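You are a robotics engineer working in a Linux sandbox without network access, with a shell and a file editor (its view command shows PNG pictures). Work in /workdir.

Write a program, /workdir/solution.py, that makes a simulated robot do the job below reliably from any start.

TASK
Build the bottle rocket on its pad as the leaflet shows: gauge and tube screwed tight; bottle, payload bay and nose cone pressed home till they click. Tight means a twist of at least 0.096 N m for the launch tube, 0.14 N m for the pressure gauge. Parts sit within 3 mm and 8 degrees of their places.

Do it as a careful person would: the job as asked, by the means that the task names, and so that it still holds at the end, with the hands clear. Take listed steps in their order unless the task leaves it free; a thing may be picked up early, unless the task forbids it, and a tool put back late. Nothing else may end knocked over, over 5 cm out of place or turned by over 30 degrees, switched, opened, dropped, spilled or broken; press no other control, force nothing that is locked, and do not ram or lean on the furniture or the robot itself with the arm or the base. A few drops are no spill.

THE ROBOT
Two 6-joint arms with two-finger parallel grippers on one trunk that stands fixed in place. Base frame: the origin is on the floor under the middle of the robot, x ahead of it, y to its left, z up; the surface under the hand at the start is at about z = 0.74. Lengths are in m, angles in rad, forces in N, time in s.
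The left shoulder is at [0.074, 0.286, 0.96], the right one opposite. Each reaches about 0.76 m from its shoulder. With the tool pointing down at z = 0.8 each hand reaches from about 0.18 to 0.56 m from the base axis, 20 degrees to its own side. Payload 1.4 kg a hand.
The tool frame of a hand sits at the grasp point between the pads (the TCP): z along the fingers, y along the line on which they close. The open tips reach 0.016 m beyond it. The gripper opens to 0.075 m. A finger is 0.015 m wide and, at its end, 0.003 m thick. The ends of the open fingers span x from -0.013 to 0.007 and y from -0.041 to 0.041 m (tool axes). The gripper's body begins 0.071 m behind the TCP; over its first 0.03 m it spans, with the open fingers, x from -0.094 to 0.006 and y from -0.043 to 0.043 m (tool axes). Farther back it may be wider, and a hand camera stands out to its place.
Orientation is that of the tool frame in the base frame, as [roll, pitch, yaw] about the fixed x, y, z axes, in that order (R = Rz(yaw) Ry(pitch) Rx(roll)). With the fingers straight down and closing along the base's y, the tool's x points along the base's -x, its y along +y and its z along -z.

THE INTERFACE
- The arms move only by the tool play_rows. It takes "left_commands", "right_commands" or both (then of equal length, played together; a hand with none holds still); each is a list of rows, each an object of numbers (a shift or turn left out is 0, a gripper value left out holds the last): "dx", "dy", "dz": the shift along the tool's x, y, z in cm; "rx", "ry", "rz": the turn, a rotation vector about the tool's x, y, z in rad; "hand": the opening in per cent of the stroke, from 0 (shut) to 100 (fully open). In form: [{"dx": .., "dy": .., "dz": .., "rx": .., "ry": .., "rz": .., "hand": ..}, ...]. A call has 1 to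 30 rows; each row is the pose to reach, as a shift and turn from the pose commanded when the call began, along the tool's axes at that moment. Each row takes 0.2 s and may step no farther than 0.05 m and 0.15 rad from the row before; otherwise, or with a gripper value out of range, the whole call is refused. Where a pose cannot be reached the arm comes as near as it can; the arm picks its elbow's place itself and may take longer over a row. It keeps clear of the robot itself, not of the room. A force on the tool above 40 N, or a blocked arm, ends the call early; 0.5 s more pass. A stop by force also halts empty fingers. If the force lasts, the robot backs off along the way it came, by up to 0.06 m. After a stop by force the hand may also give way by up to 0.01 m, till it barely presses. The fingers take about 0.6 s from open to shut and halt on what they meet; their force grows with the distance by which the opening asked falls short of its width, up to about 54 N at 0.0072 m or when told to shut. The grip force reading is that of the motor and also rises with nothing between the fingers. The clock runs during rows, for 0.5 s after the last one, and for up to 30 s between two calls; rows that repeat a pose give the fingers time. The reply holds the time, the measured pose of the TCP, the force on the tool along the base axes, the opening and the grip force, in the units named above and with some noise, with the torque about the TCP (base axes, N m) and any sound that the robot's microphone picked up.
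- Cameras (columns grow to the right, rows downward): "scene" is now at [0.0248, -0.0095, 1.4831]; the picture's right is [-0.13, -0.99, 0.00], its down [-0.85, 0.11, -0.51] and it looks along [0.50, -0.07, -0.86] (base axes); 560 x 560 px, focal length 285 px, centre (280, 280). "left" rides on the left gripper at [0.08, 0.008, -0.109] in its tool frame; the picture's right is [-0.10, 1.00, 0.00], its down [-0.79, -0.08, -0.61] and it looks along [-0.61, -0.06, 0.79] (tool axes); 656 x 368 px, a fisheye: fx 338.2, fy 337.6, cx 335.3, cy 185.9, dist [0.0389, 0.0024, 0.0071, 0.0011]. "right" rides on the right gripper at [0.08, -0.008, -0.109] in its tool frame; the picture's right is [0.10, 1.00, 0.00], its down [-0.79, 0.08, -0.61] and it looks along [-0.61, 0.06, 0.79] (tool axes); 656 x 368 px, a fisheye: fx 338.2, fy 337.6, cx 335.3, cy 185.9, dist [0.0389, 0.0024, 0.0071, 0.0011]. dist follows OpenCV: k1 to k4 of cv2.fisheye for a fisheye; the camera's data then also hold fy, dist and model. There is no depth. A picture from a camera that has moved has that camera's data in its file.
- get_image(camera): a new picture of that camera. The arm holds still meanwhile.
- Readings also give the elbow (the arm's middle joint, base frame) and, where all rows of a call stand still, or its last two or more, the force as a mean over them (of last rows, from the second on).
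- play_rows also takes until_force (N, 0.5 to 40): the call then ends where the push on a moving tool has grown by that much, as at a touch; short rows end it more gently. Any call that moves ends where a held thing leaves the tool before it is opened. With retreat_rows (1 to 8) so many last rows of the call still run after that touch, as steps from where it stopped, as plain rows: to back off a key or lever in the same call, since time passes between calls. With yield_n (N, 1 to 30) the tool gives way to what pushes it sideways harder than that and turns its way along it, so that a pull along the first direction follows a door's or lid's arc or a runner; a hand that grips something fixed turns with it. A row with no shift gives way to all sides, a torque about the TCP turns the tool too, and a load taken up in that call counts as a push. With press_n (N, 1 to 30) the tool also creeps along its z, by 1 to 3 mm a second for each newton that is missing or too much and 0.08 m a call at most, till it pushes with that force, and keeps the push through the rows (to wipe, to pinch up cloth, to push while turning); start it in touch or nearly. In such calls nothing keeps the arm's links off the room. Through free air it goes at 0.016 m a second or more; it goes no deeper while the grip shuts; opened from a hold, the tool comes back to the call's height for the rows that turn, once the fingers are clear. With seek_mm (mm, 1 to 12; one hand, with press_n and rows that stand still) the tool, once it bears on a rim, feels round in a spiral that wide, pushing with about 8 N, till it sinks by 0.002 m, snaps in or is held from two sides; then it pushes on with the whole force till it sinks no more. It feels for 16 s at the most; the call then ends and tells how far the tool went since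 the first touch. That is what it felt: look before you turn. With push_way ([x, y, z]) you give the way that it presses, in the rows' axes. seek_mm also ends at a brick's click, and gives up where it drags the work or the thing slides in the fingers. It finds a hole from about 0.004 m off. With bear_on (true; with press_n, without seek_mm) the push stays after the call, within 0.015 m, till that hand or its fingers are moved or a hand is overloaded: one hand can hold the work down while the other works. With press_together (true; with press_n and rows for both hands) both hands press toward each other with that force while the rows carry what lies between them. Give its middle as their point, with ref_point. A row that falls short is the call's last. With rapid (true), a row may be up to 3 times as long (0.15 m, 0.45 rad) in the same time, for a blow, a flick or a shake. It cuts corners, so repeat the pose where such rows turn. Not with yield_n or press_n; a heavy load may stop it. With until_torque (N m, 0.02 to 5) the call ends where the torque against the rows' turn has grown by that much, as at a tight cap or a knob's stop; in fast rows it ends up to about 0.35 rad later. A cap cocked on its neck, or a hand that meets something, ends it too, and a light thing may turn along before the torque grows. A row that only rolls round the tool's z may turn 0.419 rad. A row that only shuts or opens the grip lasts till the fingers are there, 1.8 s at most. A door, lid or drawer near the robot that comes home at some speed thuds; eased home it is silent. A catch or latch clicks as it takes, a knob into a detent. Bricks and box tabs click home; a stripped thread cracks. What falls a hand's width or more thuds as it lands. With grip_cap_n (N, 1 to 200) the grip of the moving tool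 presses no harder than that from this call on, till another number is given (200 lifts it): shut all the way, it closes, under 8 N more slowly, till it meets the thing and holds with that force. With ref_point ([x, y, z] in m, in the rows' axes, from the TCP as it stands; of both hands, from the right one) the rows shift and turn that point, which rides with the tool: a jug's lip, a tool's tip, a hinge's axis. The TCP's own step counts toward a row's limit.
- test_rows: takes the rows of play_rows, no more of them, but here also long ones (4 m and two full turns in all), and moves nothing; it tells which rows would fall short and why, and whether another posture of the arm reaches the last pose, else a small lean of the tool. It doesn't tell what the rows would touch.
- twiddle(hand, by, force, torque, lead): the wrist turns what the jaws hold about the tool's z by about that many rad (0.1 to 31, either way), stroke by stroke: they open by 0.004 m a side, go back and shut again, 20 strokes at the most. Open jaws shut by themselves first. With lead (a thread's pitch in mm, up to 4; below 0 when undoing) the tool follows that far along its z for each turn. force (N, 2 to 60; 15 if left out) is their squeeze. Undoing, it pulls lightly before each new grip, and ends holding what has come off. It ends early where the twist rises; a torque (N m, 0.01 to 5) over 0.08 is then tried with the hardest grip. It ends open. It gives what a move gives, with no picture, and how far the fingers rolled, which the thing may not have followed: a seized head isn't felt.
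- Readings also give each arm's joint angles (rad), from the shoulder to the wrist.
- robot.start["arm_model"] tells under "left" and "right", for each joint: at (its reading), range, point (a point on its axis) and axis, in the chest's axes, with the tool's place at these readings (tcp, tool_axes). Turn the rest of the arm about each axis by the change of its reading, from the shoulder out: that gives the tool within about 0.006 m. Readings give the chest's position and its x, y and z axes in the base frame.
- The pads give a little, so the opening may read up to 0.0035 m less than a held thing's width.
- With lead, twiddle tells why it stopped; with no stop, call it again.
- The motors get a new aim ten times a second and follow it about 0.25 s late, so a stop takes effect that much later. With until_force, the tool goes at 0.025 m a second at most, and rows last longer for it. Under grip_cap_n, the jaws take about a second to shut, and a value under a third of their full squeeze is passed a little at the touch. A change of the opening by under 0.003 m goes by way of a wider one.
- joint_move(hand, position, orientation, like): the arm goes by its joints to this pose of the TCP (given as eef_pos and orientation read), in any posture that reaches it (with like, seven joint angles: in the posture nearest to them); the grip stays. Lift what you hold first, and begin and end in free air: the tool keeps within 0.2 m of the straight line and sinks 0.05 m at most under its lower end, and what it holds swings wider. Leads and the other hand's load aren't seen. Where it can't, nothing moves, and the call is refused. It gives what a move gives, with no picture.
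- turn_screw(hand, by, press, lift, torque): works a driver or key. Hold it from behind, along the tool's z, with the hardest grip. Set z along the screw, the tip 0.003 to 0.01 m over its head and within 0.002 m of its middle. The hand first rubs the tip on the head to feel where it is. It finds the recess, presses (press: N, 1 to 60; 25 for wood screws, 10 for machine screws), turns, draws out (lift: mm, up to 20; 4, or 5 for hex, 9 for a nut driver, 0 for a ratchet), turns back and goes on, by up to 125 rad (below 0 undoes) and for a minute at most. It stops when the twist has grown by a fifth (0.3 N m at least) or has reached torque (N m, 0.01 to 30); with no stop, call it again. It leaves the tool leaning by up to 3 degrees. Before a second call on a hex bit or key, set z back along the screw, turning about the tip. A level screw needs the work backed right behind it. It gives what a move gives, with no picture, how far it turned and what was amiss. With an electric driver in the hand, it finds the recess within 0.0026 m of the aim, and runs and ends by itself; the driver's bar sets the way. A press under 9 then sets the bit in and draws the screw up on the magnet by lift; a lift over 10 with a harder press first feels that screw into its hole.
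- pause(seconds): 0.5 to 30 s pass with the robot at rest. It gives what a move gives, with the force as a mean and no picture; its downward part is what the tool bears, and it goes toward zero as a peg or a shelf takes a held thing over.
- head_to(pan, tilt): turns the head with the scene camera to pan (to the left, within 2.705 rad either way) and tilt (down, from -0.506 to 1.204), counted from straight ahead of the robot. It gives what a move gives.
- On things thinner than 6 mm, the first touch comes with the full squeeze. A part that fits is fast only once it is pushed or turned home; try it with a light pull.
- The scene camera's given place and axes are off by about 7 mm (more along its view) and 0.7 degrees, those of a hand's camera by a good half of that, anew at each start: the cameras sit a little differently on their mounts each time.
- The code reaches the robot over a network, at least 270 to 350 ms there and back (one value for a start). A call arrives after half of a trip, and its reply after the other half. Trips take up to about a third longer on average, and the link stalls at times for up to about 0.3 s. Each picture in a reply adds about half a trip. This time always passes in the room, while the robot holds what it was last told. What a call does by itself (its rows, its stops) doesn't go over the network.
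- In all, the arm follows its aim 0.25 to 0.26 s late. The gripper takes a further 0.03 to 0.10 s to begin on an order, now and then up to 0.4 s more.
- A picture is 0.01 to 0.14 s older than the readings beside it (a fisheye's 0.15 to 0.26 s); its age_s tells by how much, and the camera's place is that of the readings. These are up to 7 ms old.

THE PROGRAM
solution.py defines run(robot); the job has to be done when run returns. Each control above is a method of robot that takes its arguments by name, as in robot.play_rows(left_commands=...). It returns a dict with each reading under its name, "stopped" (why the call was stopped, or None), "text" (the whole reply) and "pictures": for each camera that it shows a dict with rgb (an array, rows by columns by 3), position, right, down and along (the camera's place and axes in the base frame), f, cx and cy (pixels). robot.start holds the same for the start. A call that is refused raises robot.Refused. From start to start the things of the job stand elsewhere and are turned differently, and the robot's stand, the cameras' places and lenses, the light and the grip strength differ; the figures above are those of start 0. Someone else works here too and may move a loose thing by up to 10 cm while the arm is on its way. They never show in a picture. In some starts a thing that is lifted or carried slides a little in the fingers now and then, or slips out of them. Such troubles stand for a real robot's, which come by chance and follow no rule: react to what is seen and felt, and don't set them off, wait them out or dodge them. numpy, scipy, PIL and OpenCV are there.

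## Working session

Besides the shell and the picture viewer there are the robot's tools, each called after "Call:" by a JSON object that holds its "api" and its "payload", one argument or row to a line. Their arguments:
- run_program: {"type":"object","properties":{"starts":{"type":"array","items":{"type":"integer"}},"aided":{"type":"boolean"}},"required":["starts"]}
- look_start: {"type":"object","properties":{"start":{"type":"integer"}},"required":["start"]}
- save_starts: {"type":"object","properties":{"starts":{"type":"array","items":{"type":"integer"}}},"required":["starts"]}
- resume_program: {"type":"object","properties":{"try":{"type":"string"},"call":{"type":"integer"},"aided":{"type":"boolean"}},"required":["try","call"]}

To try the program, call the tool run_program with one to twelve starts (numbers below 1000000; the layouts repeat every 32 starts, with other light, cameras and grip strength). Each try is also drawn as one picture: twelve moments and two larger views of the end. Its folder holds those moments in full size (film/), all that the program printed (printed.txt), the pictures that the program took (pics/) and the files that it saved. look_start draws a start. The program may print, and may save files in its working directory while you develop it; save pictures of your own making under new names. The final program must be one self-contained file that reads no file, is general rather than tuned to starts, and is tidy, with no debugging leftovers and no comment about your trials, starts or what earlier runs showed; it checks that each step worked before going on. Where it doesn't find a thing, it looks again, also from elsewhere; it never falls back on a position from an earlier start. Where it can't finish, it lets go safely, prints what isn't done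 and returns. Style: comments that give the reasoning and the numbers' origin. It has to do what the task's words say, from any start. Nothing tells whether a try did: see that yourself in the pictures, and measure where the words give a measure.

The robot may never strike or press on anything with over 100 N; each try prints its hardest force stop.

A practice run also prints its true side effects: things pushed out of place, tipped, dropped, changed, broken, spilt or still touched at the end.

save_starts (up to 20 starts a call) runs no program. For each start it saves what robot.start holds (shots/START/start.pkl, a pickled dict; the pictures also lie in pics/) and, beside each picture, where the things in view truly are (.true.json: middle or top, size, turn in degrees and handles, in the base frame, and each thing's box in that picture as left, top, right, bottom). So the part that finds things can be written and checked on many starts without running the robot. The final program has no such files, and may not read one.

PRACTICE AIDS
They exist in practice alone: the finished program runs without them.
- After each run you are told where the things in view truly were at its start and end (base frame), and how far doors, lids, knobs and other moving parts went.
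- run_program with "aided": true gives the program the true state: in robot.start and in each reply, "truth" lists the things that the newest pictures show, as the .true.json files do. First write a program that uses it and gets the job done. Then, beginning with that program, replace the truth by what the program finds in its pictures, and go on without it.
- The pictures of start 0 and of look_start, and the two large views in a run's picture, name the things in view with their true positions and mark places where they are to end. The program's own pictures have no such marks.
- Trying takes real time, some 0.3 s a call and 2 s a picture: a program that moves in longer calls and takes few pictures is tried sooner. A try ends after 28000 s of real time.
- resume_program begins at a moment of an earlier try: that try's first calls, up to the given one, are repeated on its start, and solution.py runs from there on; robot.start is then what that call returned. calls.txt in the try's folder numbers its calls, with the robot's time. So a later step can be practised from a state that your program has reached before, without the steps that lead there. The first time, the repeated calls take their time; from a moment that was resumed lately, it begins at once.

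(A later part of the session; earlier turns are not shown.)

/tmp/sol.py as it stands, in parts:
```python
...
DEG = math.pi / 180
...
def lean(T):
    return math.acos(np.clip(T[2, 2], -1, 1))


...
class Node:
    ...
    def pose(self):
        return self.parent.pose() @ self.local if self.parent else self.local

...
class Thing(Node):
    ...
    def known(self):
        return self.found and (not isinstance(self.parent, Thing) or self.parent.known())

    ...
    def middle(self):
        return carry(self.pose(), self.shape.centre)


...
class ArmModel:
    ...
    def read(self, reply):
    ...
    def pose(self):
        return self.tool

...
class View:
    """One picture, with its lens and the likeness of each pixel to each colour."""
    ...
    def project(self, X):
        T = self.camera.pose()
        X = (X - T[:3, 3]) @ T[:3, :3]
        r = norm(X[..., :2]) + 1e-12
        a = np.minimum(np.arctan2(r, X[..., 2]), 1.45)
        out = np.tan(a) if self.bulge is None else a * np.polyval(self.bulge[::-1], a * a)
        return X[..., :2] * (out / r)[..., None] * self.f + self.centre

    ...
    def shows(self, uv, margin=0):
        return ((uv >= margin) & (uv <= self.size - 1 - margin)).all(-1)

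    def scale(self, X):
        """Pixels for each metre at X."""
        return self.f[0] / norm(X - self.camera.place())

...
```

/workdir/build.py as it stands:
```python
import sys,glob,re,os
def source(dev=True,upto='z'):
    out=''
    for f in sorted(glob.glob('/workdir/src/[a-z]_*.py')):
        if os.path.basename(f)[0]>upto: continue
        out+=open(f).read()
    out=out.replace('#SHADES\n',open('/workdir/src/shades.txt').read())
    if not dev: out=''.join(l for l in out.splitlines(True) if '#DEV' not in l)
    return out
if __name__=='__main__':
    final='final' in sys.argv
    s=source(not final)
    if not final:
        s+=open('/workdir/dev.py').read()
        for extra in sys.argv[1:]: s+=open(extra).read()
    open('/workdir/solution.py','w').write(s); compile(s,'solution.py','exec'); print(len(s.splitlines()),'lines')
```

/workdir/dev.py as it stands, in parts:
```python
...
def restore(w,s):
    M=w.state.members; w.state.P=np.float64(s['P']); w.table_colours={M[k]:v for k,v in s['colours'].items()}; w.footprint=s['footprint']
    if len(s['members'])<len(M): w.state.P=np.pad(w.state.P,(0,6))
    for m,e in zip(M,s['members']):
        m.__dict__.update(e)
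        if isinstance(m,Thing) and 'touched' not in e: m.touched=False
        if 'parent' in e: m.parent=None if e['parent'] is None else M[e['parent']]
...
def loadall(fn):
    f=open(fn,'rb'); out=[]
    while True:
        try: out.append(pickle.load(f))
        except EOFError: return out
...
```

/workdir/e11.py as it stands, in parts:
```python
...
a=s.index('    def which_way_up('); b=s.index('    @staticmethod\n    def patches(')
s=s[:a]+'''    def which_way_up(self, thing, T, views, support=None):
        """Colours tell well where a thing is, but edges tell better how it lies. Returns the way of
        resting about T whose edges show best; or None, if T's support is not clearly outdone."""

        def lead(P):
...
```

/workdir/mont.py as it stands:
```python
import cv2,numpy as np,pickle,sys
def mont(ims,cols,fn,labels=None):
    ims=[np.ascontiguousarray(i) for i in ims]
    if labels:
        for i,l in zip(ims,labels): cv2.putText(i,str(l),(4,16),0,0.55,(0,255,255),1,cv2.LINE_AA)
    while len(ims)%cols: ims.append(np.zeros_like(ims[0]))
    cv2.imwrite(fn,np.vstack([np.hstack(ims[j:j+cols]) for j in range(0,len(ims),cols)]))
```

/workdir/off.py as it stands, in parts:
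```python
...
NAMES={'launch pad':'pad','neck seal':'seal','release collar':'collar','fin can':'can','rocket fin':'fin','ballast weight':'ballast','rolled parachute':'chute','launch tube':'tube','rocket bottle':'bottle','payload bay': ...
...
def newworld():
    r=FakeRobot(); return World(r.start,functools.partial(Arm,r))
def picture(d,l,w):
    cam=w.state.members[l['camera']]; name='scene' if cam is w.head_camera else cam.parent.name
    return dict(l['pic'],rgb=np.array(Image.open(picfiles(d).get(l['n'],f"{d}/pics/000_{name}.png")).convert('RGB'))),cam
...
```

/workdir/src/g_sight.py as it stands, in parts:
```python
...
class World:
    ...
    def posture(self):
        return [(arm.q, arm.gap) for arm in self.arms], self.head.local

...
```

Call:
{"api": "run_program", "payload": {
  "starts": [3,4,6,8],
  "aided": true
}}

```text
start 3: the program ran to its end; ended at 739 s after 332 calls; force stops 0; side effects: br gauge on the floor; picture: runs/031_start3/film.png
truly, at the start (base frame, m): launch pad middle [0.477, -0.017, 0.761], turned 159.0 degrees; neck seal middle [0.275, 0.134, 0.744], turned -58.0 degrees; release collar middle [0.26, 0.017, 0.763], turned -67.0 degrees; fin can middle [0.27, 0.224, 0.771], turned 106.0 degrees; rocket fin middle [0.346, -0.251, 0.778], turned -60.0 degrees; rocket fin middle [0.382, -0.23, 0.778], turned -60.0 degrees; rocket fin middle [0.418, -0.209, 0.778], turned -60.0 degrees; rocket fin middle [0.455, -0.188, 0.778], turned -60.0 degrees; ballast weight middle [0.569, -0.274, 0.749], turned 126.0 degrees; rolled parachute middle [0.501, -0.332, 0.757], turned 92.0 degrees; launch tube middle [0.38, 0.163, 0.793], turned -105.0 degrees; rocket bottle middle [0.451, 0.21, 0.809], turned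 -32.0 degrees; payload bay middle [0.554, -0.181, 0.756], turned -105.0 degrees; nose cone middle [0.259, -0.247, 0.786], turned -101.0 degrees; pressure gauge middle [0.527, 0.37, 0.754], turned 7.0 degrees; fin holder middle [0.399, -0.218, 0.747], turned -60.0 degrees
truly, at the end (base frame, m): 
46 drop gauge 20; 48 seek gauge; 90 drop tube 20; 92 seek tube; 99 got 90/90 e4; 112 drop collar 79; 114 seek collar; 121 got 180/180 e4; 138 drop can 79; 140 seek can; 147 got 0/0 e1; 163 drop bottle 50; 165 seek bottle; 186 drop bay 92; 188 seek bay; 210 drop ballast 50; 212 seek ballast; 253 drop chute 79; 255 seek chute; 264 !the nose has moved; 277 drop nose 50; 279 seek nose; 296 drop fin 20; 298 seek fin | cpu 163 real 13 min

start 4: the program ran to its end; ended at 596 s after 281 calls; force stops 0; side effects: none; picture: runs/031_start4/film.png
truly, at the start (base frame, m): launch pad middle [0.406, 0.054, 0.761], turned -93.0 degrees; neck seal middle [0.559, -0.006, 0.744], turned 157.0 degrees; release collar middle [0.281, -0.129, 0.763], turned 116.0 degrees; fin can middle [0.268, 0.211, 0.771], turned -78.0 degrees; rocket fin middle [0.381, -0.229, 0.778], turned -58.0 degrees; rocket fin middle [0.417, -0.207, 0.778], turned -58.0 degrees; rocket fin middle [0.453, -0.185, 0.778], turned -58.0 degrees; rocket fin middle [0.488, -0.163, 0.778], turned -58.0 degrees; ballast weight middle [0.247, -0.224, 0.749], turned -4.0 degrees; rolled parachute middle [0.366, -0.31, 0.757], turned -109.0 degrees; launch tube middle [0.546, 0.273, 0.793], turned -130.0 degrees; rocket bottle middle [0.406, 0.398, 0.809], turned 91.0 degrees; payload bay middle [0.578, -0.201, 0.756], turned -76.0 degrees; nose cone middle [0.355, -0.403, 0.786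], turned 166.0 degrees; pressure gauge middle [0.319, 0.326, 0.754], turned 107.0 degrees; fin holder middle [0.433, -0.194, 0.747], turned -58.0 degrees
truly, at the end (base frame, m): launch pad middle [0.406, 0.054, 0.761], turned -93.0 degrees; neck seal middle [0.558, -0.005, 0.744], turned 158.0 degrees; release collar middle [0.633, 0.124, 0.766], turned 159.0 degrees; fin can middle [0.336, -0.242, 0.778], turned 175.0 degrees; rocket fin middle [0.383, -0.228, 0.778], turned -58.0 degrees; rocket fin middle [0.417, -0.207, 0.778], turned -58.0 degrees; rocket fin middle [0.453, -0.185, 0.778], turned -58.0 degrees; rocket fin middle [0.488, -0.163, 0.778], turned -58.0 degrees; ballast weight middle [0.403, 0.349, 0.749], turned 171.0 degrees; rolled parachute middle [0.586, -0.503, 0.754], turned -23.0 degrees; launch tube middle [0.344, 0.247, 0.75], turned 144.0 degrees; payload bay middle [0.392, 0.243, 0.756], turned 146.0 degrees; nose cone middle [0.454, -0.399, 0.768], turned 125.0 degrees; pressure gauge middle [0.549, -0.026, 0.76], turned 10.0 degrees
41 drop gauge 88; 43 seek gauge; 50 got 89/90 e5; 63 drop tube 20; 65 seek tube; 71 got 89/90 e7; 84 drop collar 79; 86 seek collar; 92 got 97/97 e6; 105 drop can 77; 107 seek can; 113 got 88/90 e5; 127 drop bottle 79; 129 seek bottle; 162 !the bay has moved; 176 drop bay 88; 178 seek bay; 185 got 180/180 e8; 203 drop ballast 80; 205 seek ballast; 211 got 0/0 e8; 224 drop chute 87; 226 seek chute; 233 got 88/90 e6; 245 drop nose 84; 247 seek nose; 253 got 92/113 e6 | cpu 83 real 11 min

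start 6: the program ran to its end; ended at 562 s after 287 calls; force stops 0; side effects: none; picture: runs/031_start6/film.png
truly, at the start (base frame, m): launch pad middle [0.452, -0.107, 0.761], turned 15.0 degrees; neck seal middle [0.62, 0.118, 0.744], turned 73.0 degrees; release collar middle [0.339, 0.089, 0.763], turned -85.0 degrees; fin can middle [0.489, 0.058, 0.771], turned 3.0 degrees; rocket fin middle [0.321, -0.303, 0.778], turned -115.0 degrees; rocket fin middle [0.359, -0.321, 0.778], turned -115.0 degrees; rocket fin middle [0.397, -0.338, 0.778], turned -115.0 degrees; rocket fin middle [0.435, -0.356, 0.778], turned -115.0 degrees; ballast weight middle [0.346, -0.502, 0.749], turned -86.0 degrees; rolled parachute middle [0.604, -0.256, 0.757], turned 112.0 degrees; launch tube middle [0.505, 0.161, 0.793], turned -94.0 degrees; rocket bottle middle [0.26, -0.06, 0.809], turned -168.0 degrees; payload bay middle [0.521, -0.26, 0.756], turned 165.0 degrees; nose cone middle [0.53, -0.405, 0.786], turned 153.0 degrees; pressure gauge middle [0.346, 0.176, 0.754], turned 159.0 degrees; fin holder middle [0.379, -0.327, 0.747], turned -115.0 degrees
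truly, at the end (base frame, m): launch pad middle [0.452, -0.107, 0.761], turned 15.0 degrees; neck seal middle [0.62, 0.118, 0.744], turned 73.0 degrees; release collar middle [0.396, 0.239, 0.767], turned -123.0 degrees; fin can middle [0.306, 0.067, 0.771], turned 138.0 degrees; rocket fin middle [0.59, -0.303, 0.744], turned -10.0 degrees; rocket fin middle [0.359, -0.321, 0.778], turned -115.0 degrees; rocket fin middle [0.397, -0.339, 0.778], turned -115.0 degrees; rocket fin middle [0.435, -0.356, 0.778], turned -115.0 degrees; ballast weight middle [0.329, -0.427, 0.749], turned -32.0 degrees; rolled parachute middle [0.627, -0.125, 0.754], turned -128.0 degrees; launch tube middle [0.371, -0.041, 0.75], turned 107.0 degrees; rocket bottle middle [0.448, 0.062, 0.766], turned -104.0 degrees; payload bay middle [0.576, -0.042, 0.764], turned 169.0 degrees; nose cone middle [0.563, -0.366, 0.786], turned -100.0 degrees; pressure gauge middle [0.717, 0.101, 0.754], turned 125.0 degrees; fin holder middle [0.379, -0.327, 0.747], turned -115.0 degrees
44 drop gauge 72; 46 seek gauge; 53 got 180/180 e4; 64 drop tube 20; 66 seek tube; 73 got 90/90 e5; 85 drop collar 50; 87 seek collar; 93 got 97/97 e5; 110 drop can 78; 112 seek can; 118 got 0/0 e3; 132 drop bottle 50; 134 seek bottle; 141 got 89/90 e4; 159 drop bay 83; 161 seek bay; 168 got 84/161 e8; 180 drop ballast 20; 182 seek ballast; 188 got 0/0 e5; 205 drop chute 80; 207 seek chute; 213 got 88/90 e3; 231 drop nose 20; 233 seek nose; 239 got 0/0 e3; 251 drop fin 110; 253 seek fin; 259 got 90/90 e4 | cpu 73 real 10 min

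start 8: the program ran to its end; ended at 632 s after 295 calls; force stops 0; side effects: br bottle on the floor; br weight on the floor; picture: runs/031_start8/film.png
truly, at the start (base frame, m): launch pad middle [0.373, -0.061, 0.761], turned -178.0 degrees; neck seal middle [0.397, 0.122, 0.744], turned -142.0 degrees; release collar middle [0.52, 0.331, 0.763], turned -20.0 degrees; fin can middle [0.267, 0.237, 0.771], turned -24.0 degrees; rocket fin middle [0.337, -0.202, 0.778], turned -101.0 degrees; rocket fin middle [0.379, -0.21, 0.778], turned -101.0 degrees; rocket fin middle [0.42, -0.218, 0.778], turned -101.0 degrees; rocket fin middle [0.461, -0.225, 0.778], turned -101.0 degrees; ballast weight middle [0.331, -0.371, 0.749], turned -124.0 degrees; rolled parachute middle [0.265, -0.239, 0.757], turned 115.0 degrees; launch tube middle [0.502, 0.139, 0.793], turned -89.0 degrees; rocket bottle middle [0.638, 0.117, 0.809], turned -136.0 degrees; payload bay middle [0.597, -0.264, 0.756], turned -172.0 degrees; nose cone middle [0.434, -0.399, 0.786], turned 64.0 degrees; pressure gauge middle [0.291, 0.099, 0.754], turned -70.0 degrees; fin holder middle [0.4, -0.211, 0.747], turned -101.0 degrees
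truly, at the end (base frame, m): launch pad middle [0.373, -0.061, 0.761], turned -178.0 degrees; neck seal middle [0.397, 0.121, 0.744], turned -142.0 degrees; release collar middle [0.315, 0.114, 0.763], turned -166.0 degrees; fin can middle [0.608, 0.063, 0.771], turned -159.0 degrees; rocket fin middle [0.614, -0.316, 0.744], turned -18.0 degrees; rocket fin middle [0.377, -0.21, 0.778], turned -101.0 degrees; rocket fin middle [0.418, -0.218, 0.778], turned -101.0 degrees; rocket fin middle [0.459, -0.226, 0.778], turned -101.0 degrees; rolled parachute middle [0.344, 0.261, 0.757], turned 153.0 degrees; launch tube middle [0.402, 0.161, 0.75], turned -48.0 degrees; payload bay middle [0.354, 0.381, 0.756], turned 60.0 degrees; nose cone middle [0.376, -0.444, 0.768], turned -23.0 degrees; pressure gauge middle [0.511, -0.194, 0.757], turned -61.0 degrees
40 drop gauge 79; 42 seek gauge; 49 got 58/58 e3; 62 drop tube 50; 64 seek tube; 70 got 90/90 e4; 81 drop collar 20; 83 seek collar; 89 got 0/0 e5; 102 drop can 50; 104 seek can; 111 got 180/0 e2; 124 drop bottle 98; 126 seek bottle; 170 drop bay 50; 172 seek bay; 178 got 0/180 e8; 192 drop ballast 89; 194 seek ballast; 200 got 90/90 e761; 218 drop chute 20; 220 seek chute; 226 got 0/0 e5; 239 drop nose 80; 241 seek nose; 247 got 91/113 e4; 259 drop fin 90; 261 seek fin; 267 got 0/90 e39 | cpu 92 real 11 min
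```

```bash
cd /workdir; for s in 3 4 6 8; do echo "--- $s"; grep -E "drop|got|TROUBLE|  find" runs/031_start$s/log.txt | cut -c1-210 | awk '!/find/ || !seen[$3]++ || 1' | awk '{k=$2 $3; if(k==p && $2=="find") c++; else c=0; p=k; if(c<2) print}' | head -60; done | grep -v "=== seek"
```

```text
--- 3
[46] === drop gauge 20
[54]   find gauge [(0.27, [0.19, -0.23])] None
[60]   find gauge [(-0.03, [0.33, 0.7]), (-0.08, [0.8, -0.66]), (0.16, [0.18, -0.05]), (0.16, [0.18, 0.05])] None
[90] === drop tube 20
[99]   find gauge [(-0.12, [0.53, 0.12]), (0.06, [0.53, 0.15]), (0.0, [0.48, 0.15])] None
[99]   find tube [(-0.57, [0.38, 0.17]), (-0.53, [0.38, 0.17]), (0.75, [0.45, 0.15]), (0.52, [0.17, -0.38])] None
[99] === got 90/90 e4 [(90, -10, 0.75, 106), (90, -10, 0.75, 106), (90, 170, 0.75, 99), (0, 0, 0.09, 14), (90, 70, -0.18, 13)]
[112] === drop collar 79
[121]   find collar [(0.91, [0.61, 0.22])] None
[121]   find gauge [(0.4, [0.17, -0.44])] None
[121] === got 180/180 e4 [(58, 70, 0.0, 0), (58, 25, 0.43, 3), (90, -10, 0.0, 0), (0, 0, 0.0, 0), (180, -90, 0.0, 0), (58, -90, 0.0, 0), (90, -90, 0.0, 0), (58, -50, 0.0, 0), (90, -50, 0.0, 0)]
[138] === drop can 79
[147]   find can [(0.87, [0.35, 0.02]), (0.93, [0.33, 0.05]), (0.91, [0.33, 0.05])] None
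[147]   find gauge [(0.25, [0.19, -0.08])] None
[147] === got 0/0 e1 [(0, 0, 0.93, 148), (180, -95, 0.9, 134), (0, 0, 0.93, 144), (90, -50, 0.88, 86), (90, 130, 0.87, 93), (90, -145, 0.84, 83), (0, 0, 0.91, 146), (180, -10, 0.87, 130), (0, 0, 0.77, 91), (180
[163] === drop bottle 50
[171]   find gauge [(0.17, [0.6, 0.25]), (0.1, [0.17, 0.32])] None
[171]   find bottle [(0.61, [0.6, 0.31])] None
[186] === drop bay 92
[195]   find bay [(0.64, [0.63, 0.03]), (0.5, [0.18, 0.03])] None
[195]   find gauge [(0.12, [0.18, 0.05])] None
[210] === drop ballast 50
[218]   find gauge [(0.41, [0.66, -0.31])] None
[218]   find ballast [] None
[223]   find ballast [(0.22, [0.18, -0.29]), (0.18, [0.67, -0.3])] None
[253] === drop chute 79
[261]   find chute [(0.68, [0.54, -0.21]), (0.68, [0.56, -0.18])] None
[261]   find ballast [(0.34, [0.67, -0.31]), (0.21, [0.36, 0.02])] None
[264] TROUBLE the nose has moved
[277] === drop nose 50
[285]   find nose [(0.9, [0.57, -0.23]), (0.8, [0.58, -0.24])] None
[296] === drop fin 20
[304]   find fin [(-0.78, [0.33, -0.23]), (-0.77, [0.33, -0.23]), (0.9, [0.39, -0.16])] None
--- 4
[41] === drop gauge 88
[50]   find gauge [(0.52, [0.54, -0.01]), (0.26, [0.18, -0.13]), (0.2, [0.77, -0.67]), (0.09, [0.18, 0.05])] None
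[50] === got 89/90 e5 [(90, -90, 0.51, 109), (90, -85, 0.53, 108), (58, -95, 0.3, 38), (90, -55, 0.42, 105), (90, -125, 0.25, 22), (58, -55, 0.26, 25), (58, -125, 0.22, 24), (180, -85, 0.25, 22), (0, 0, 0.18, 1
[63] === drop tube 20
[71]   find tube [(-0.63, [0.54, 0.28]), (-0.64, [0.54, 0.28]), (0.85, [0.3, 0.2]), (0.08, [0.21, 0.17]), (0.1, [0.7, -0.28])] None
[71] === got 89/90 e7 [(90, 50, 0.86, 84), (90, 50, 0.85, 85), (90, -130, 0.85, 88), (0, 0, 0.28, -4), (90, 15, -0.0, 3)]
[84] === drop collar 79
[92]   find collar [(0.88, [0.64, 0.14])] None
[92] === got 97/97 e6 [(97, -125, 0.88, 94), (97, -125, 0.88, 93), (97, 55, 0.82, 52), (97, -95, 0.73, 77), (0, 0, 0.68, 43), (180, -85, 0.62, 32)]
[105] === drop can 77
[113]   find can [(0.78, [0.33, -0.25]), (0.84, [0.36, -0.25]), (0.87, [0.33, -0.28])] None
[113] === got 88/90 e5 [(90, 70, 0.86, 87), (90, -90, 0.89, 66), (90, 90, 0.88, 86), (180, -30, 0.76, 52), (0, 0, 0.78, 43), (0, 0, 0.81, 53), (180, -55, 0.77, 42), (90, 15, 0.82, 50), (0, 0, 0.7, 41), (180, -9
[127] === drop bottle 79
[136]   find bottle [] None
[141]   find bottle [] None
[162] TROUBLE the bay has moved
[176] === drop bay 88
[185]   find bay [(0.86, [0.39, 0.24]), (0.75, [0.37, 0.26]), (0.74, [0.38, 0.23]), (0.45, [0.18, 0.14]), (0.59, [0.19, 0.33]), (0.39, [0.77, -0.67])] None
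[185]   find bottle [] None
[185] === got 180/180 e8 [(0, 0, 0.86, 97), (0, 0, 0.85, 97), (90, -25, 0.76, 44), (90, 155, 0.75, 43), (90, 45, 0.76, 59), (180, -85, 0.84, 126)]
[203] === drop ballast 80
[211]   find ballast [(0.58, [0.4, 0.37]), (0.57, [0.38, 0.35]), (0.56, [0.38, 0.34]), (0.36, [0.18, 0.28])] None
[211]   find bottle [] None
[211] === got 0/0 e8 [(90, -95, 0.58, 23), (180, -85, 0.65, 63), (0, 0, 0.64, 65), (90, -30, 0.59, 14), (90, -95, 0.58, 24), (90, -125, 0.55, 22)]
[224] === drop chute 87
[233]   find chute [(0.67, [0.59, -0.49]), (0.64, [0.58, -0.52])] None
[233]   find bottle [] None
[233] === got 88/90 e6 [(90, -115, 0.67, 58), (90, 70, 0.68, 56), (90, -115, 0.68, 58), (90, -145, 0.54, 61), (0, 0, 0.27, 23)]
[245] === drop nose 84
[253]   find nose [(0.8, [0.49, -0.39]), (0.78, [0.48, -0.38])] None
[253]   find bottle [] None
[253] === got 92/113 e6 [(90, -170, 0.81, 31), (90, -170, 0.81, 31), (90, -5, 0.69, 10), (90, 35, 0.68, 24), (0, 0, 0.58, 11)]
--- 6
[44] === drop gauge 72
[53]   find gauge [(0.78, [0.71, 0.1]), (0.18, [0.32, 0.62]), (0.17, [0.26, 0.6]), (0.16, [0.75, 0.66]), (0.12, [0.18, -0.05]), (0.11, [0.52, 0.63])] None
[53] === got 180/180 e4 [(180, -85, 0.79, 70), (180, -85, 0.79, 70), (90, 65, 0.32, 34), (90, -85, 0.37, 29), (90, -55, 0.33, 30), (0, 0, 0.3, 24), (58, 110, 0.24, 18), (58, -115, 0.23, 17), (58, -15, 0.16, 10)
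[64] === drop tube 20
[73]   find tube [(-0.61, [0.5, 0.16]), (-0.62, [0.5, 0.16]), (0.85, [0.32, -0.05])] None
[73] === got 90/90 e5 [(90, 15, 0.85, 83), (90, 15, 0.84, 83), (90, -165, 0.84, 82), (90, 45, -0.01, 1), (0, 0, -0.46, -6)]
[85] === drop collar 50
[93]   find collar [(0.92, [0.41, 0.22])] None
[93] === got 97/97 e5 [(97, 135, 0.92, 150), (97, 145, 0.93, 149), (97, -125, 0.74, 44), (97, -35, 0.78, 71), (0, 0, 0.58, 34), (180, -95, 0.55, 34)]
[110] === drop can 78
[118]   find can [(0.91, [0.3, 0.07])] None
[118] === got 0/0 e3 [(0, 0, 0.89, 115), (0, 0, 0.92, 115), (180, -40, 0.88, 92), (90, -90, 0.81, 86), (90, -175, 0.8, 42), (0, 0, 0.79, 118), (90, 95, 0.8, 86), (0, 0, 0.73, 60), (180, -20, 0.75, 98), (180, -8
[132] === drop bottle 50
[141]   find bottle [(0.82, [0.51, 0.04])] None
[141] === got 89/90 e4 [(90, 165, 0.81, 95), (90, 165, 0.82, 95), (90, -10, 0.75, 94), (90, 135, 0.37, 33), (180, -85, 0.05, 6), (0, 0, 0.04, 0)]
[159] === drop bay 83
[168]   find bay [(0.77, [0.57, -0.05]), (0.7, [0.58, -0.03]), (0.5, [0.19, 0.03]), (0.3, [0.8, 0.6]), (0.23, [0.24, 0.61])] None
[168] === got 84/161 e8 [(90, 85, 0.77, 52), (90, 75, 0.78, 52), (180, -90, 0.82, 73), (0, 0, 0.82, 64), (90, 145, 0.75, 76), (90, -95, 0.76, 41)]
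[180] === drop ballast 20
[188]   find ballast [(0.68, [0.31, -0.42]), (0.42, [0.18, -0.29]), (0.24, [0.18, -0.4]), (0.22, [0.25, 0.63])] None
[188] === got 0/0 e5 [(90, -45, 0.68, 29), (90, -50, 0.69, 29), (90, 10, 0.71, 33), (180, -95, 0.72, 64), (90, 45, 0.6, 23), (0, 0, 0.7, 67)]
[205] === drop chute 80
[213]   find chute [(0.64, [0.64, -0.14]), (0.64, [0.61, -0.11])] None
[213] === got 88/90 e3 [(90, -45, 0.64, 72), (90, -35, 0.63, 73), (90, 145, 0.65, 72), (90, 115, 0.44, 69), (0, 0, 0.24, 18)]
[231] === drop nose 20
[239]   find nose [(0.94, [0.56, -0.37]), (0.67, [0.59, -0.37]), (0.7, [0.54, -0.36]), (0.6, [0.55, -0.38])] None
[239] === got 0/0 e3 [(0, 0, 0.94, 118), (0, 0, 0.94, 117), (90, -145, 0.49, 12), (90, 30, 0.55, 24), (90, 65, 0.44, 18)]
[251] === drop fin 110
[259]   find fin [(-0.7, [0.33, -0.28]), (-0.68, [0.33, -0.28]), (0.91, [0.56, -0.27]), (0.85, [0.56, -0.27])] None
[259] === got 90/90 e4 [(90, -95, 0.91, 97), (90, -95, 0.91, 99), (90, -10, 0.85, 67), (0, 0, 0.7, 37), (90, -145, 0.76, 43), (0, 0, 0.61, 33), (0, 0, 0.43, 5)]
--- 8
[40] === drop gauge 79
[49]   find gauge [(0.53, [0.5, -0.18]), (0.24, [0.18, -0.14]), (0.16, [0.17, -0.04]), (0.09, [0.18, 0.05])] None
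[49] === got 58/58 e3 [(58, -75, 0.53, 53), (58, -90, 0.56, 55), (90, -85, 0.44, 43), (58, -55, 0.41, 48), (58, -125, 0.32, 48), (90, -50, 0.32, 37), (90, -125, 0.3, 27), (180, -95, 0.19, 16), (0, 0, 0.18, 12)]
[62] === drop tube 50
[70]   find tube [(-0.56, [0.5, 0.14]), (-0.58, [0.5, 0.14]), (0.76, [0.33, 0.16]), (0.28, [0.2, 0.15]), (0.13, [0.19, -0.37])] None
[70] === got 90/90 e4 [(90, 45, 0.76, 67), (90, 45, 0.75, 67), (90, -135, 0.75, 68), (0, 0, 0.2, -4), (90, 15, 0.01, 14)]
[81] === drop collar 20
[89]   find collar [(0.88, [0.31, 0.11])] None
[89] === got 0/0 e5 [(0, 0, 0.88, 157), (0, 0, 0.88, 163), (97, -10, 0.72, 66), (97, 170, 0.7, 42), (180, -95, 0.77, 47), (97, -130, 0.65, 25)]
[102] === drop can 50
[111]   find can [(0.91, [0.61, 0.06]), (0.91, [0.6, 0.06]), (0.88, [0.64, 0.05])] None
[111] === got 180/0 e2 [(0, 0, 0.9, 131), (180, -70, 0.92, 134), (0, 0, 0.92, 131), (90, -25, 0.88, 80), (90, 70, 0.89, 114), (90, 155, 0.89, 98), (180, -50, 0.85, 77), (0, 0, 0.85, 76), (180, -10, 0.79, 88), (
[124] === drop bottle 98
[132]   find bottle [] None
[137]   find bottle [] None
[170] === drop bay 50
[178]   find bay [(0.72, [0.35, 0.37]), (0.66, [0.33, 0.38]), (0.61, [0.36, 0.37]), (0.61, [0.18, 0.54])] None
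[178]   find bottle [] None
[178] === got 0/180 e8 [(90, 110, 0.72, 52), (90, 110, 0.73, 52), (90, -75, 0.73, 58), (90, 75, 0.73, 54), (0, 0, 0.73, 137), (180, -95, 0.72, 116)]
[192] === drop ballast 89
[200]   find ballast [(0.41, [0.18, 0.29]), (0.27, [0.2, 0.19])] None
[200]   find bottle [] None
[200] === got 90/90 e761 [(90, -55, 0.41, 9), (90, -45, 0.42, 9), (90, 145, 0.41, 16), (90, -170, 0.38, 4), (180, -85, 0.36, 7), (0, 0, 0.31, 5)]
[218] === drop chute 20
[226]   find chute [(0.57, [0.34, 0.27])] None
[226]   find bottle [] None
[226] === got 0/0 e5 [(0, 0, 0.58, 36), (0, 0, 0.58, 34), (90, -150, 0.37, 25), (90, 30, 0.37, 27), (90, -30, 0.28, 11)]
[239] === drop nose 80
[247]   find nose [(0.88, [0.34, -0.48])] None
[247]   find bottle [] None
[247] === got 91/113 e4 [(90, 50, 0.88, 61), (90, 55, 0.89, 60), (90, -130, 0.69, 14), (90, -95, 0.67, 35), (0, 0, 0.5, 6)]
[259] === drop fin 90
[267]   find bottle [(0.54, [0.47, -0.3]), (-0.01, [0.55, -0.28]), (0.48, [0.58, -0.31]), (0.48, [0.63, -0.21])] None
[267]   find fin [(-0.67, [0.34, -0.17]), (-0.68, [0.34, -0.17]), (0.64, [0.59, -0.28])] None
[267] === got 0/90 e39 [(0, 0, 0.68, 4), (0, 0, 0.64, 5), (0, 0, 0.53, 2), (0, 0, 0.0, 0), (90, -90, 0.0, 0), (90, -90, 0.0, 0), (90, -50, 0.0, 0)]
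```

```bash
cd /workdir; python3 - <<'EOF'
import glob,cv2,numpy as np
ims=[]
for s in (3,4,6,8):
    f=sorted(glob.glob(f'runs/031_start{s}/pics/*scene*.png'),key=lambda f:int(f.split('/')[-1].split('_')[0]))[-1]
    ims.append(cv2.resize(cv2.imread(f)[60:480],None,fx=1.45,fy=1.45,interpolation=cv2.INTER_CUBIC))
cv2.imwrite('v/a.png',np.vstack([np.hstack(ims[:2]),np.hstack(ims[2:])]))
EOF
```

```text
(no output)
```

View /workdir/v/a.png

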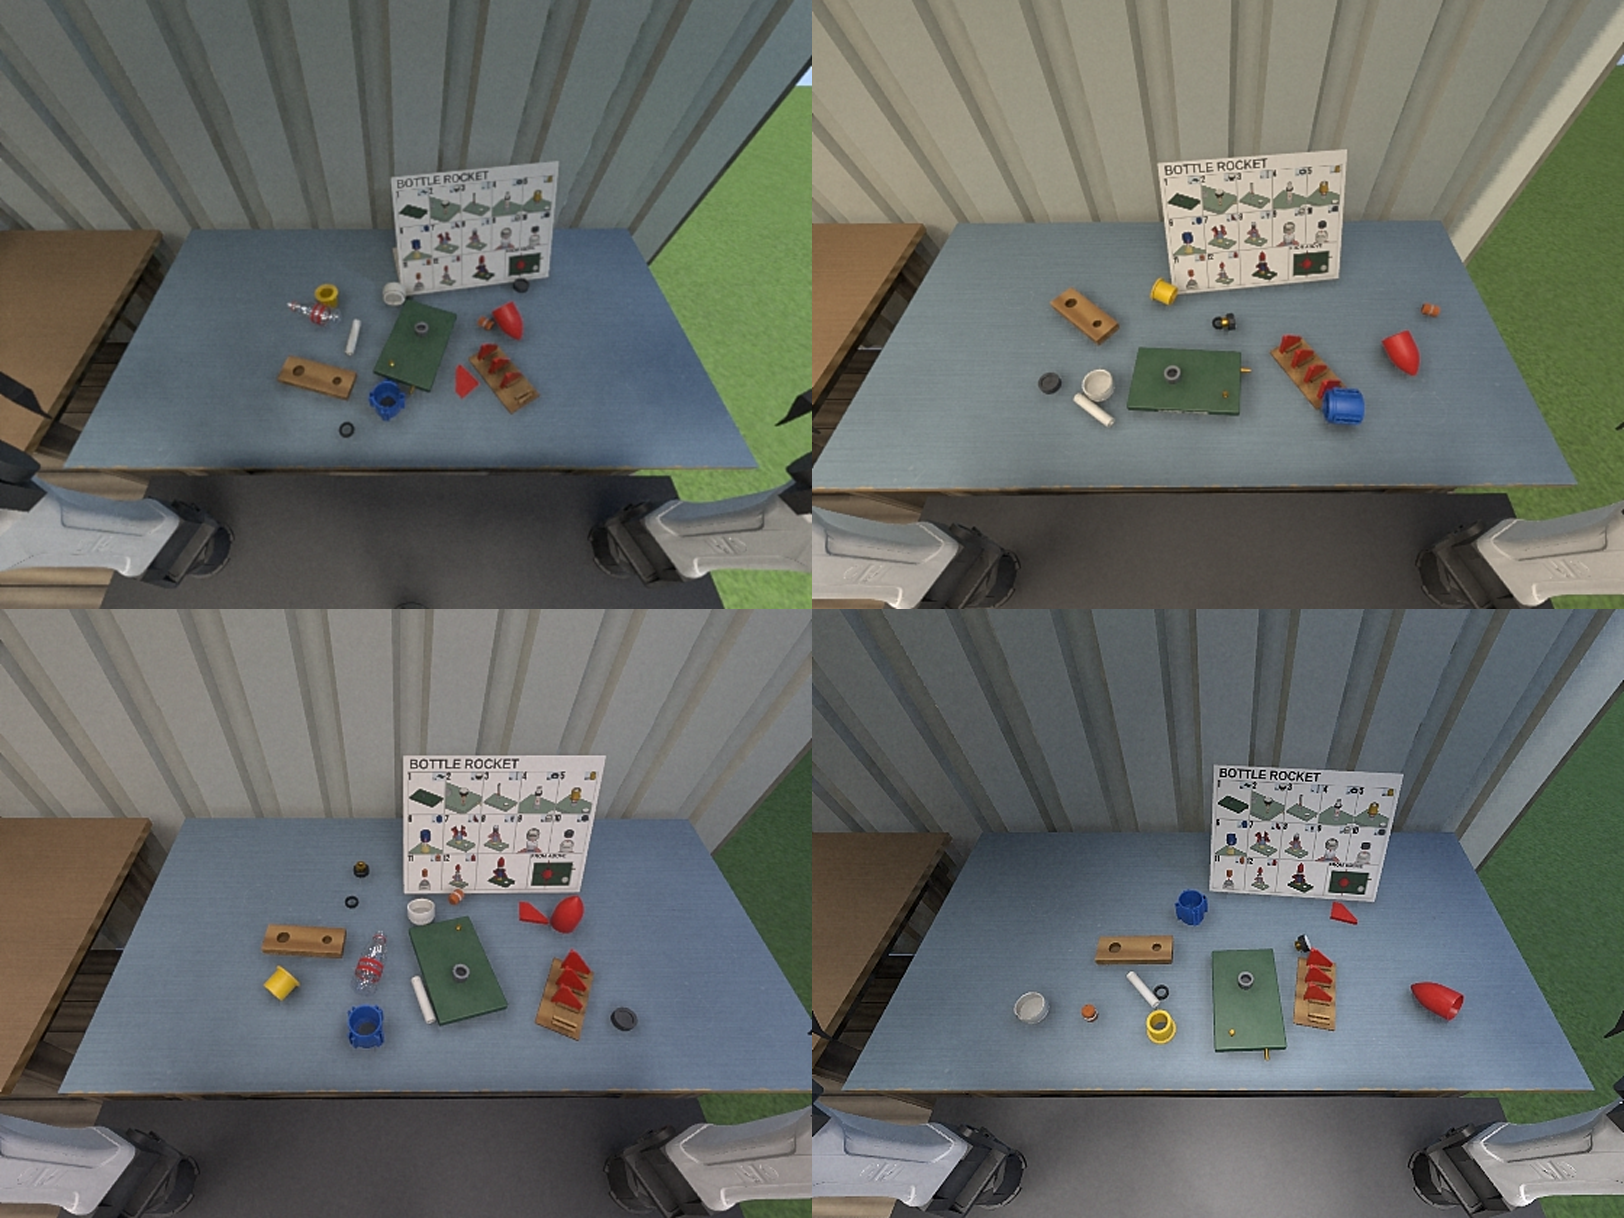

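```bash
cd /workdir; export OMP_NUM_THREADS=1 OPENBLAS_NUM_THREADS=1; cat > t.py <<'EOF'
exec(open('/workdir/off.py').read())
for s in(3,4,6,8):
    d=f'runs/031_start{s}'; L=loadall(d+'/looks.pkl'); T={}
    for l in L[-13:]:
        for t in l['truth'] or []:
            if t['tilt']>2: T[NAMES[t['name']]]=(t['tilt'],t['centre'])
    print(s,T,[l['n'] for l in L[-13:]])
    w=newworld(); restore(w,loadall(d+'/marks.pkl')[-1]['world'])
    print('   ',{t.kind:(round(lean(t.pose())/DEG),(t.middle()*1e3).round().astype(int).tolist()) if t.known() else None for t in w.things if t.touched})
    for k in('bay','nose','gauge','tube'):
        best=[]
        for l in L[-13:]:
            restore(w,l['world']); t=w.parts[k]; p,cam=picture(d,l,w); v=View(p,cam,w.posture())
            if t.known() and v.shows(v.project(t.middle()),30): best.append((round(v.scale(t.middle())),l['n']))
        print('    ',k,sorted(best)[::-1][:3])
EOF
python3 t.py
```

```text
3 {} [306, 308, 310, 312, 314, 316, 318, 321, 323, 325, 327, 329, 331]
    {'can': (0, [328, 48, 771]), 'collar': (180, [615, 220, 763]), 'nose': (99, [533, -253, 770]), 'bay': (87, [623, 45, 771]), 'gauge': (180, [675, -311, 754]), 'chute': (89, [545, -195, 753]), 'ballast': (0, [681, -312, 749]), 'bottle': (89, [567, 248, 765]), 'tube': (90, [501, 142, 750]), 'fin': (91, [387, -119, 743])}
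     bay [(840, 312), (762, 325), (697, 316)]
     nose [(880, 327), (836, 329), (819, 323)]
     gauge [(723, 323), (689, 327), (647, 329)]
     tube [(848, 316), (727, 325), (705, 310)]
4 {'collar': (97, [0.633, 0.124, 0.766]), 'can': (90, [0.336, -0.242, 0.778]), 'fin': (3, [0.383, -0.228, 0.778]), 'chute': (90, [0.586, -0.503, 0.754]), 'tube': (90, [0.344, 0.247, 0.75]), 'bay': (180, [0.392, 0.243, 0.756]), 'nose': (113, [0.454, -0.399, 0.768]), 'gauge': (90, [0.549, -0.026, 0.76]), 'bottle': (90, [0.067, 0.21, 0.072])} [255, 257, 259, 261, 263, 265, 267, 270, 272, 274, 276, 278, 280]
    {'can': (89, [334, -243, 775]), 'collar': (97, [628, 127, 766]), 'nose': (93, [449, -401, 768]), 'bay': (180, [385, 245, 756]), 'gauge': (89, [545, -24, 759]), 'chute': (88, [583, -504, 753]), 'ballast': (0, [396, 352, 749]), 'bottle': None, 'tube': (90, [336, 239, 750])}
     bay [(987, 265), (852, 259), (788, 267)]
     nose [(1046, 272), (845, 278), (750, 270)]
     gauge [(900, 274), (849, 261), (745, 278)]
     tube [(835, 267), (827, 259), (778, 257)]
6 {'collar': (97, [0.396, 0.239, 0.767]), 'fin': (90, [0.59, -0.303, 0.744]), 'chute': (90, [0.627, -0.125, 0.754]), 'tube': (90, [0.371, -0.041, 0.75]), 'bottle': (90, [0.448, 0.062, 0.766]), 'bay': (161, [0.576, -0.042, 0.764]), 'gauge': (180, [0.717, 0.101, 0.754])} [261, 263, 265, 267, 269, 271, 273, 276, 278, 280, 282, 284, 286]
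    {'can': (0, [302, 66, 771]), 'collar': (97, [392, 241, 767]), 'nose': (0, [560, -367, 786]), 'bay': (83, [568, -41, 767]), 'gauge': (180, [715, 102, 754]), 'chute': (89, [625, -126, 753]), 'ballast': (0, [325, -430, 749]), 'bottle': (89, [444, 62, 766]), 'tube': (90, [366, -41, 750]), 'fin': (90, [587, -304, 743])}
     bay [(891, 280), (827, 267), (736, 284)]
     nose [(942, 278), (877, 282), (777, 284)]
     gauge [(739, 267), (630, 280), (616, 271)]
     tube [(891, 267), (877, 284), (798, 271)]
8 {'fin': (90, [0.614, -0.316, 0.744]), 'tube': (90, [0.402, 0.161, 0.75]), 'bay': (180, [0.354, 0.381, 0.756]), 'nose': (113, [0.376, -0.444, 0.768]), 'gauge': (58, [0.511, -0.194, 0.757]), 'ballast': (90, [0.006, 0.269, 0.022])} [269, 271, 273, 275, 277, 279, 281, 284, 286, 288, 290, 292, 294]
    {'can': (180, [606, 63, 771]), 'collar': (0, [312, 115, 763]), 'nose': (93, [372, -446, 769]), 'bay': (0, [354, 388, 756]), 'gauge': (58, [509, -195, 757]), 'chute': (0, [341, 264, 757]), 'ballast': (90, [175, 293, 761]), 'bottle': (89, [598, -304, 764]), 'tube': (90, [399, 161, 750]), 'fin': (0, [575, -319, 772])}
     bay [(883, 279), (830, 271), (723, 281)]
     nose [(836, 292), (833, 284), (680, 294)]
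     gauge [(842, 292), (747, 286), (673, 275)]
     tube [(936, 279), (769, 281), (735, 273)]
```

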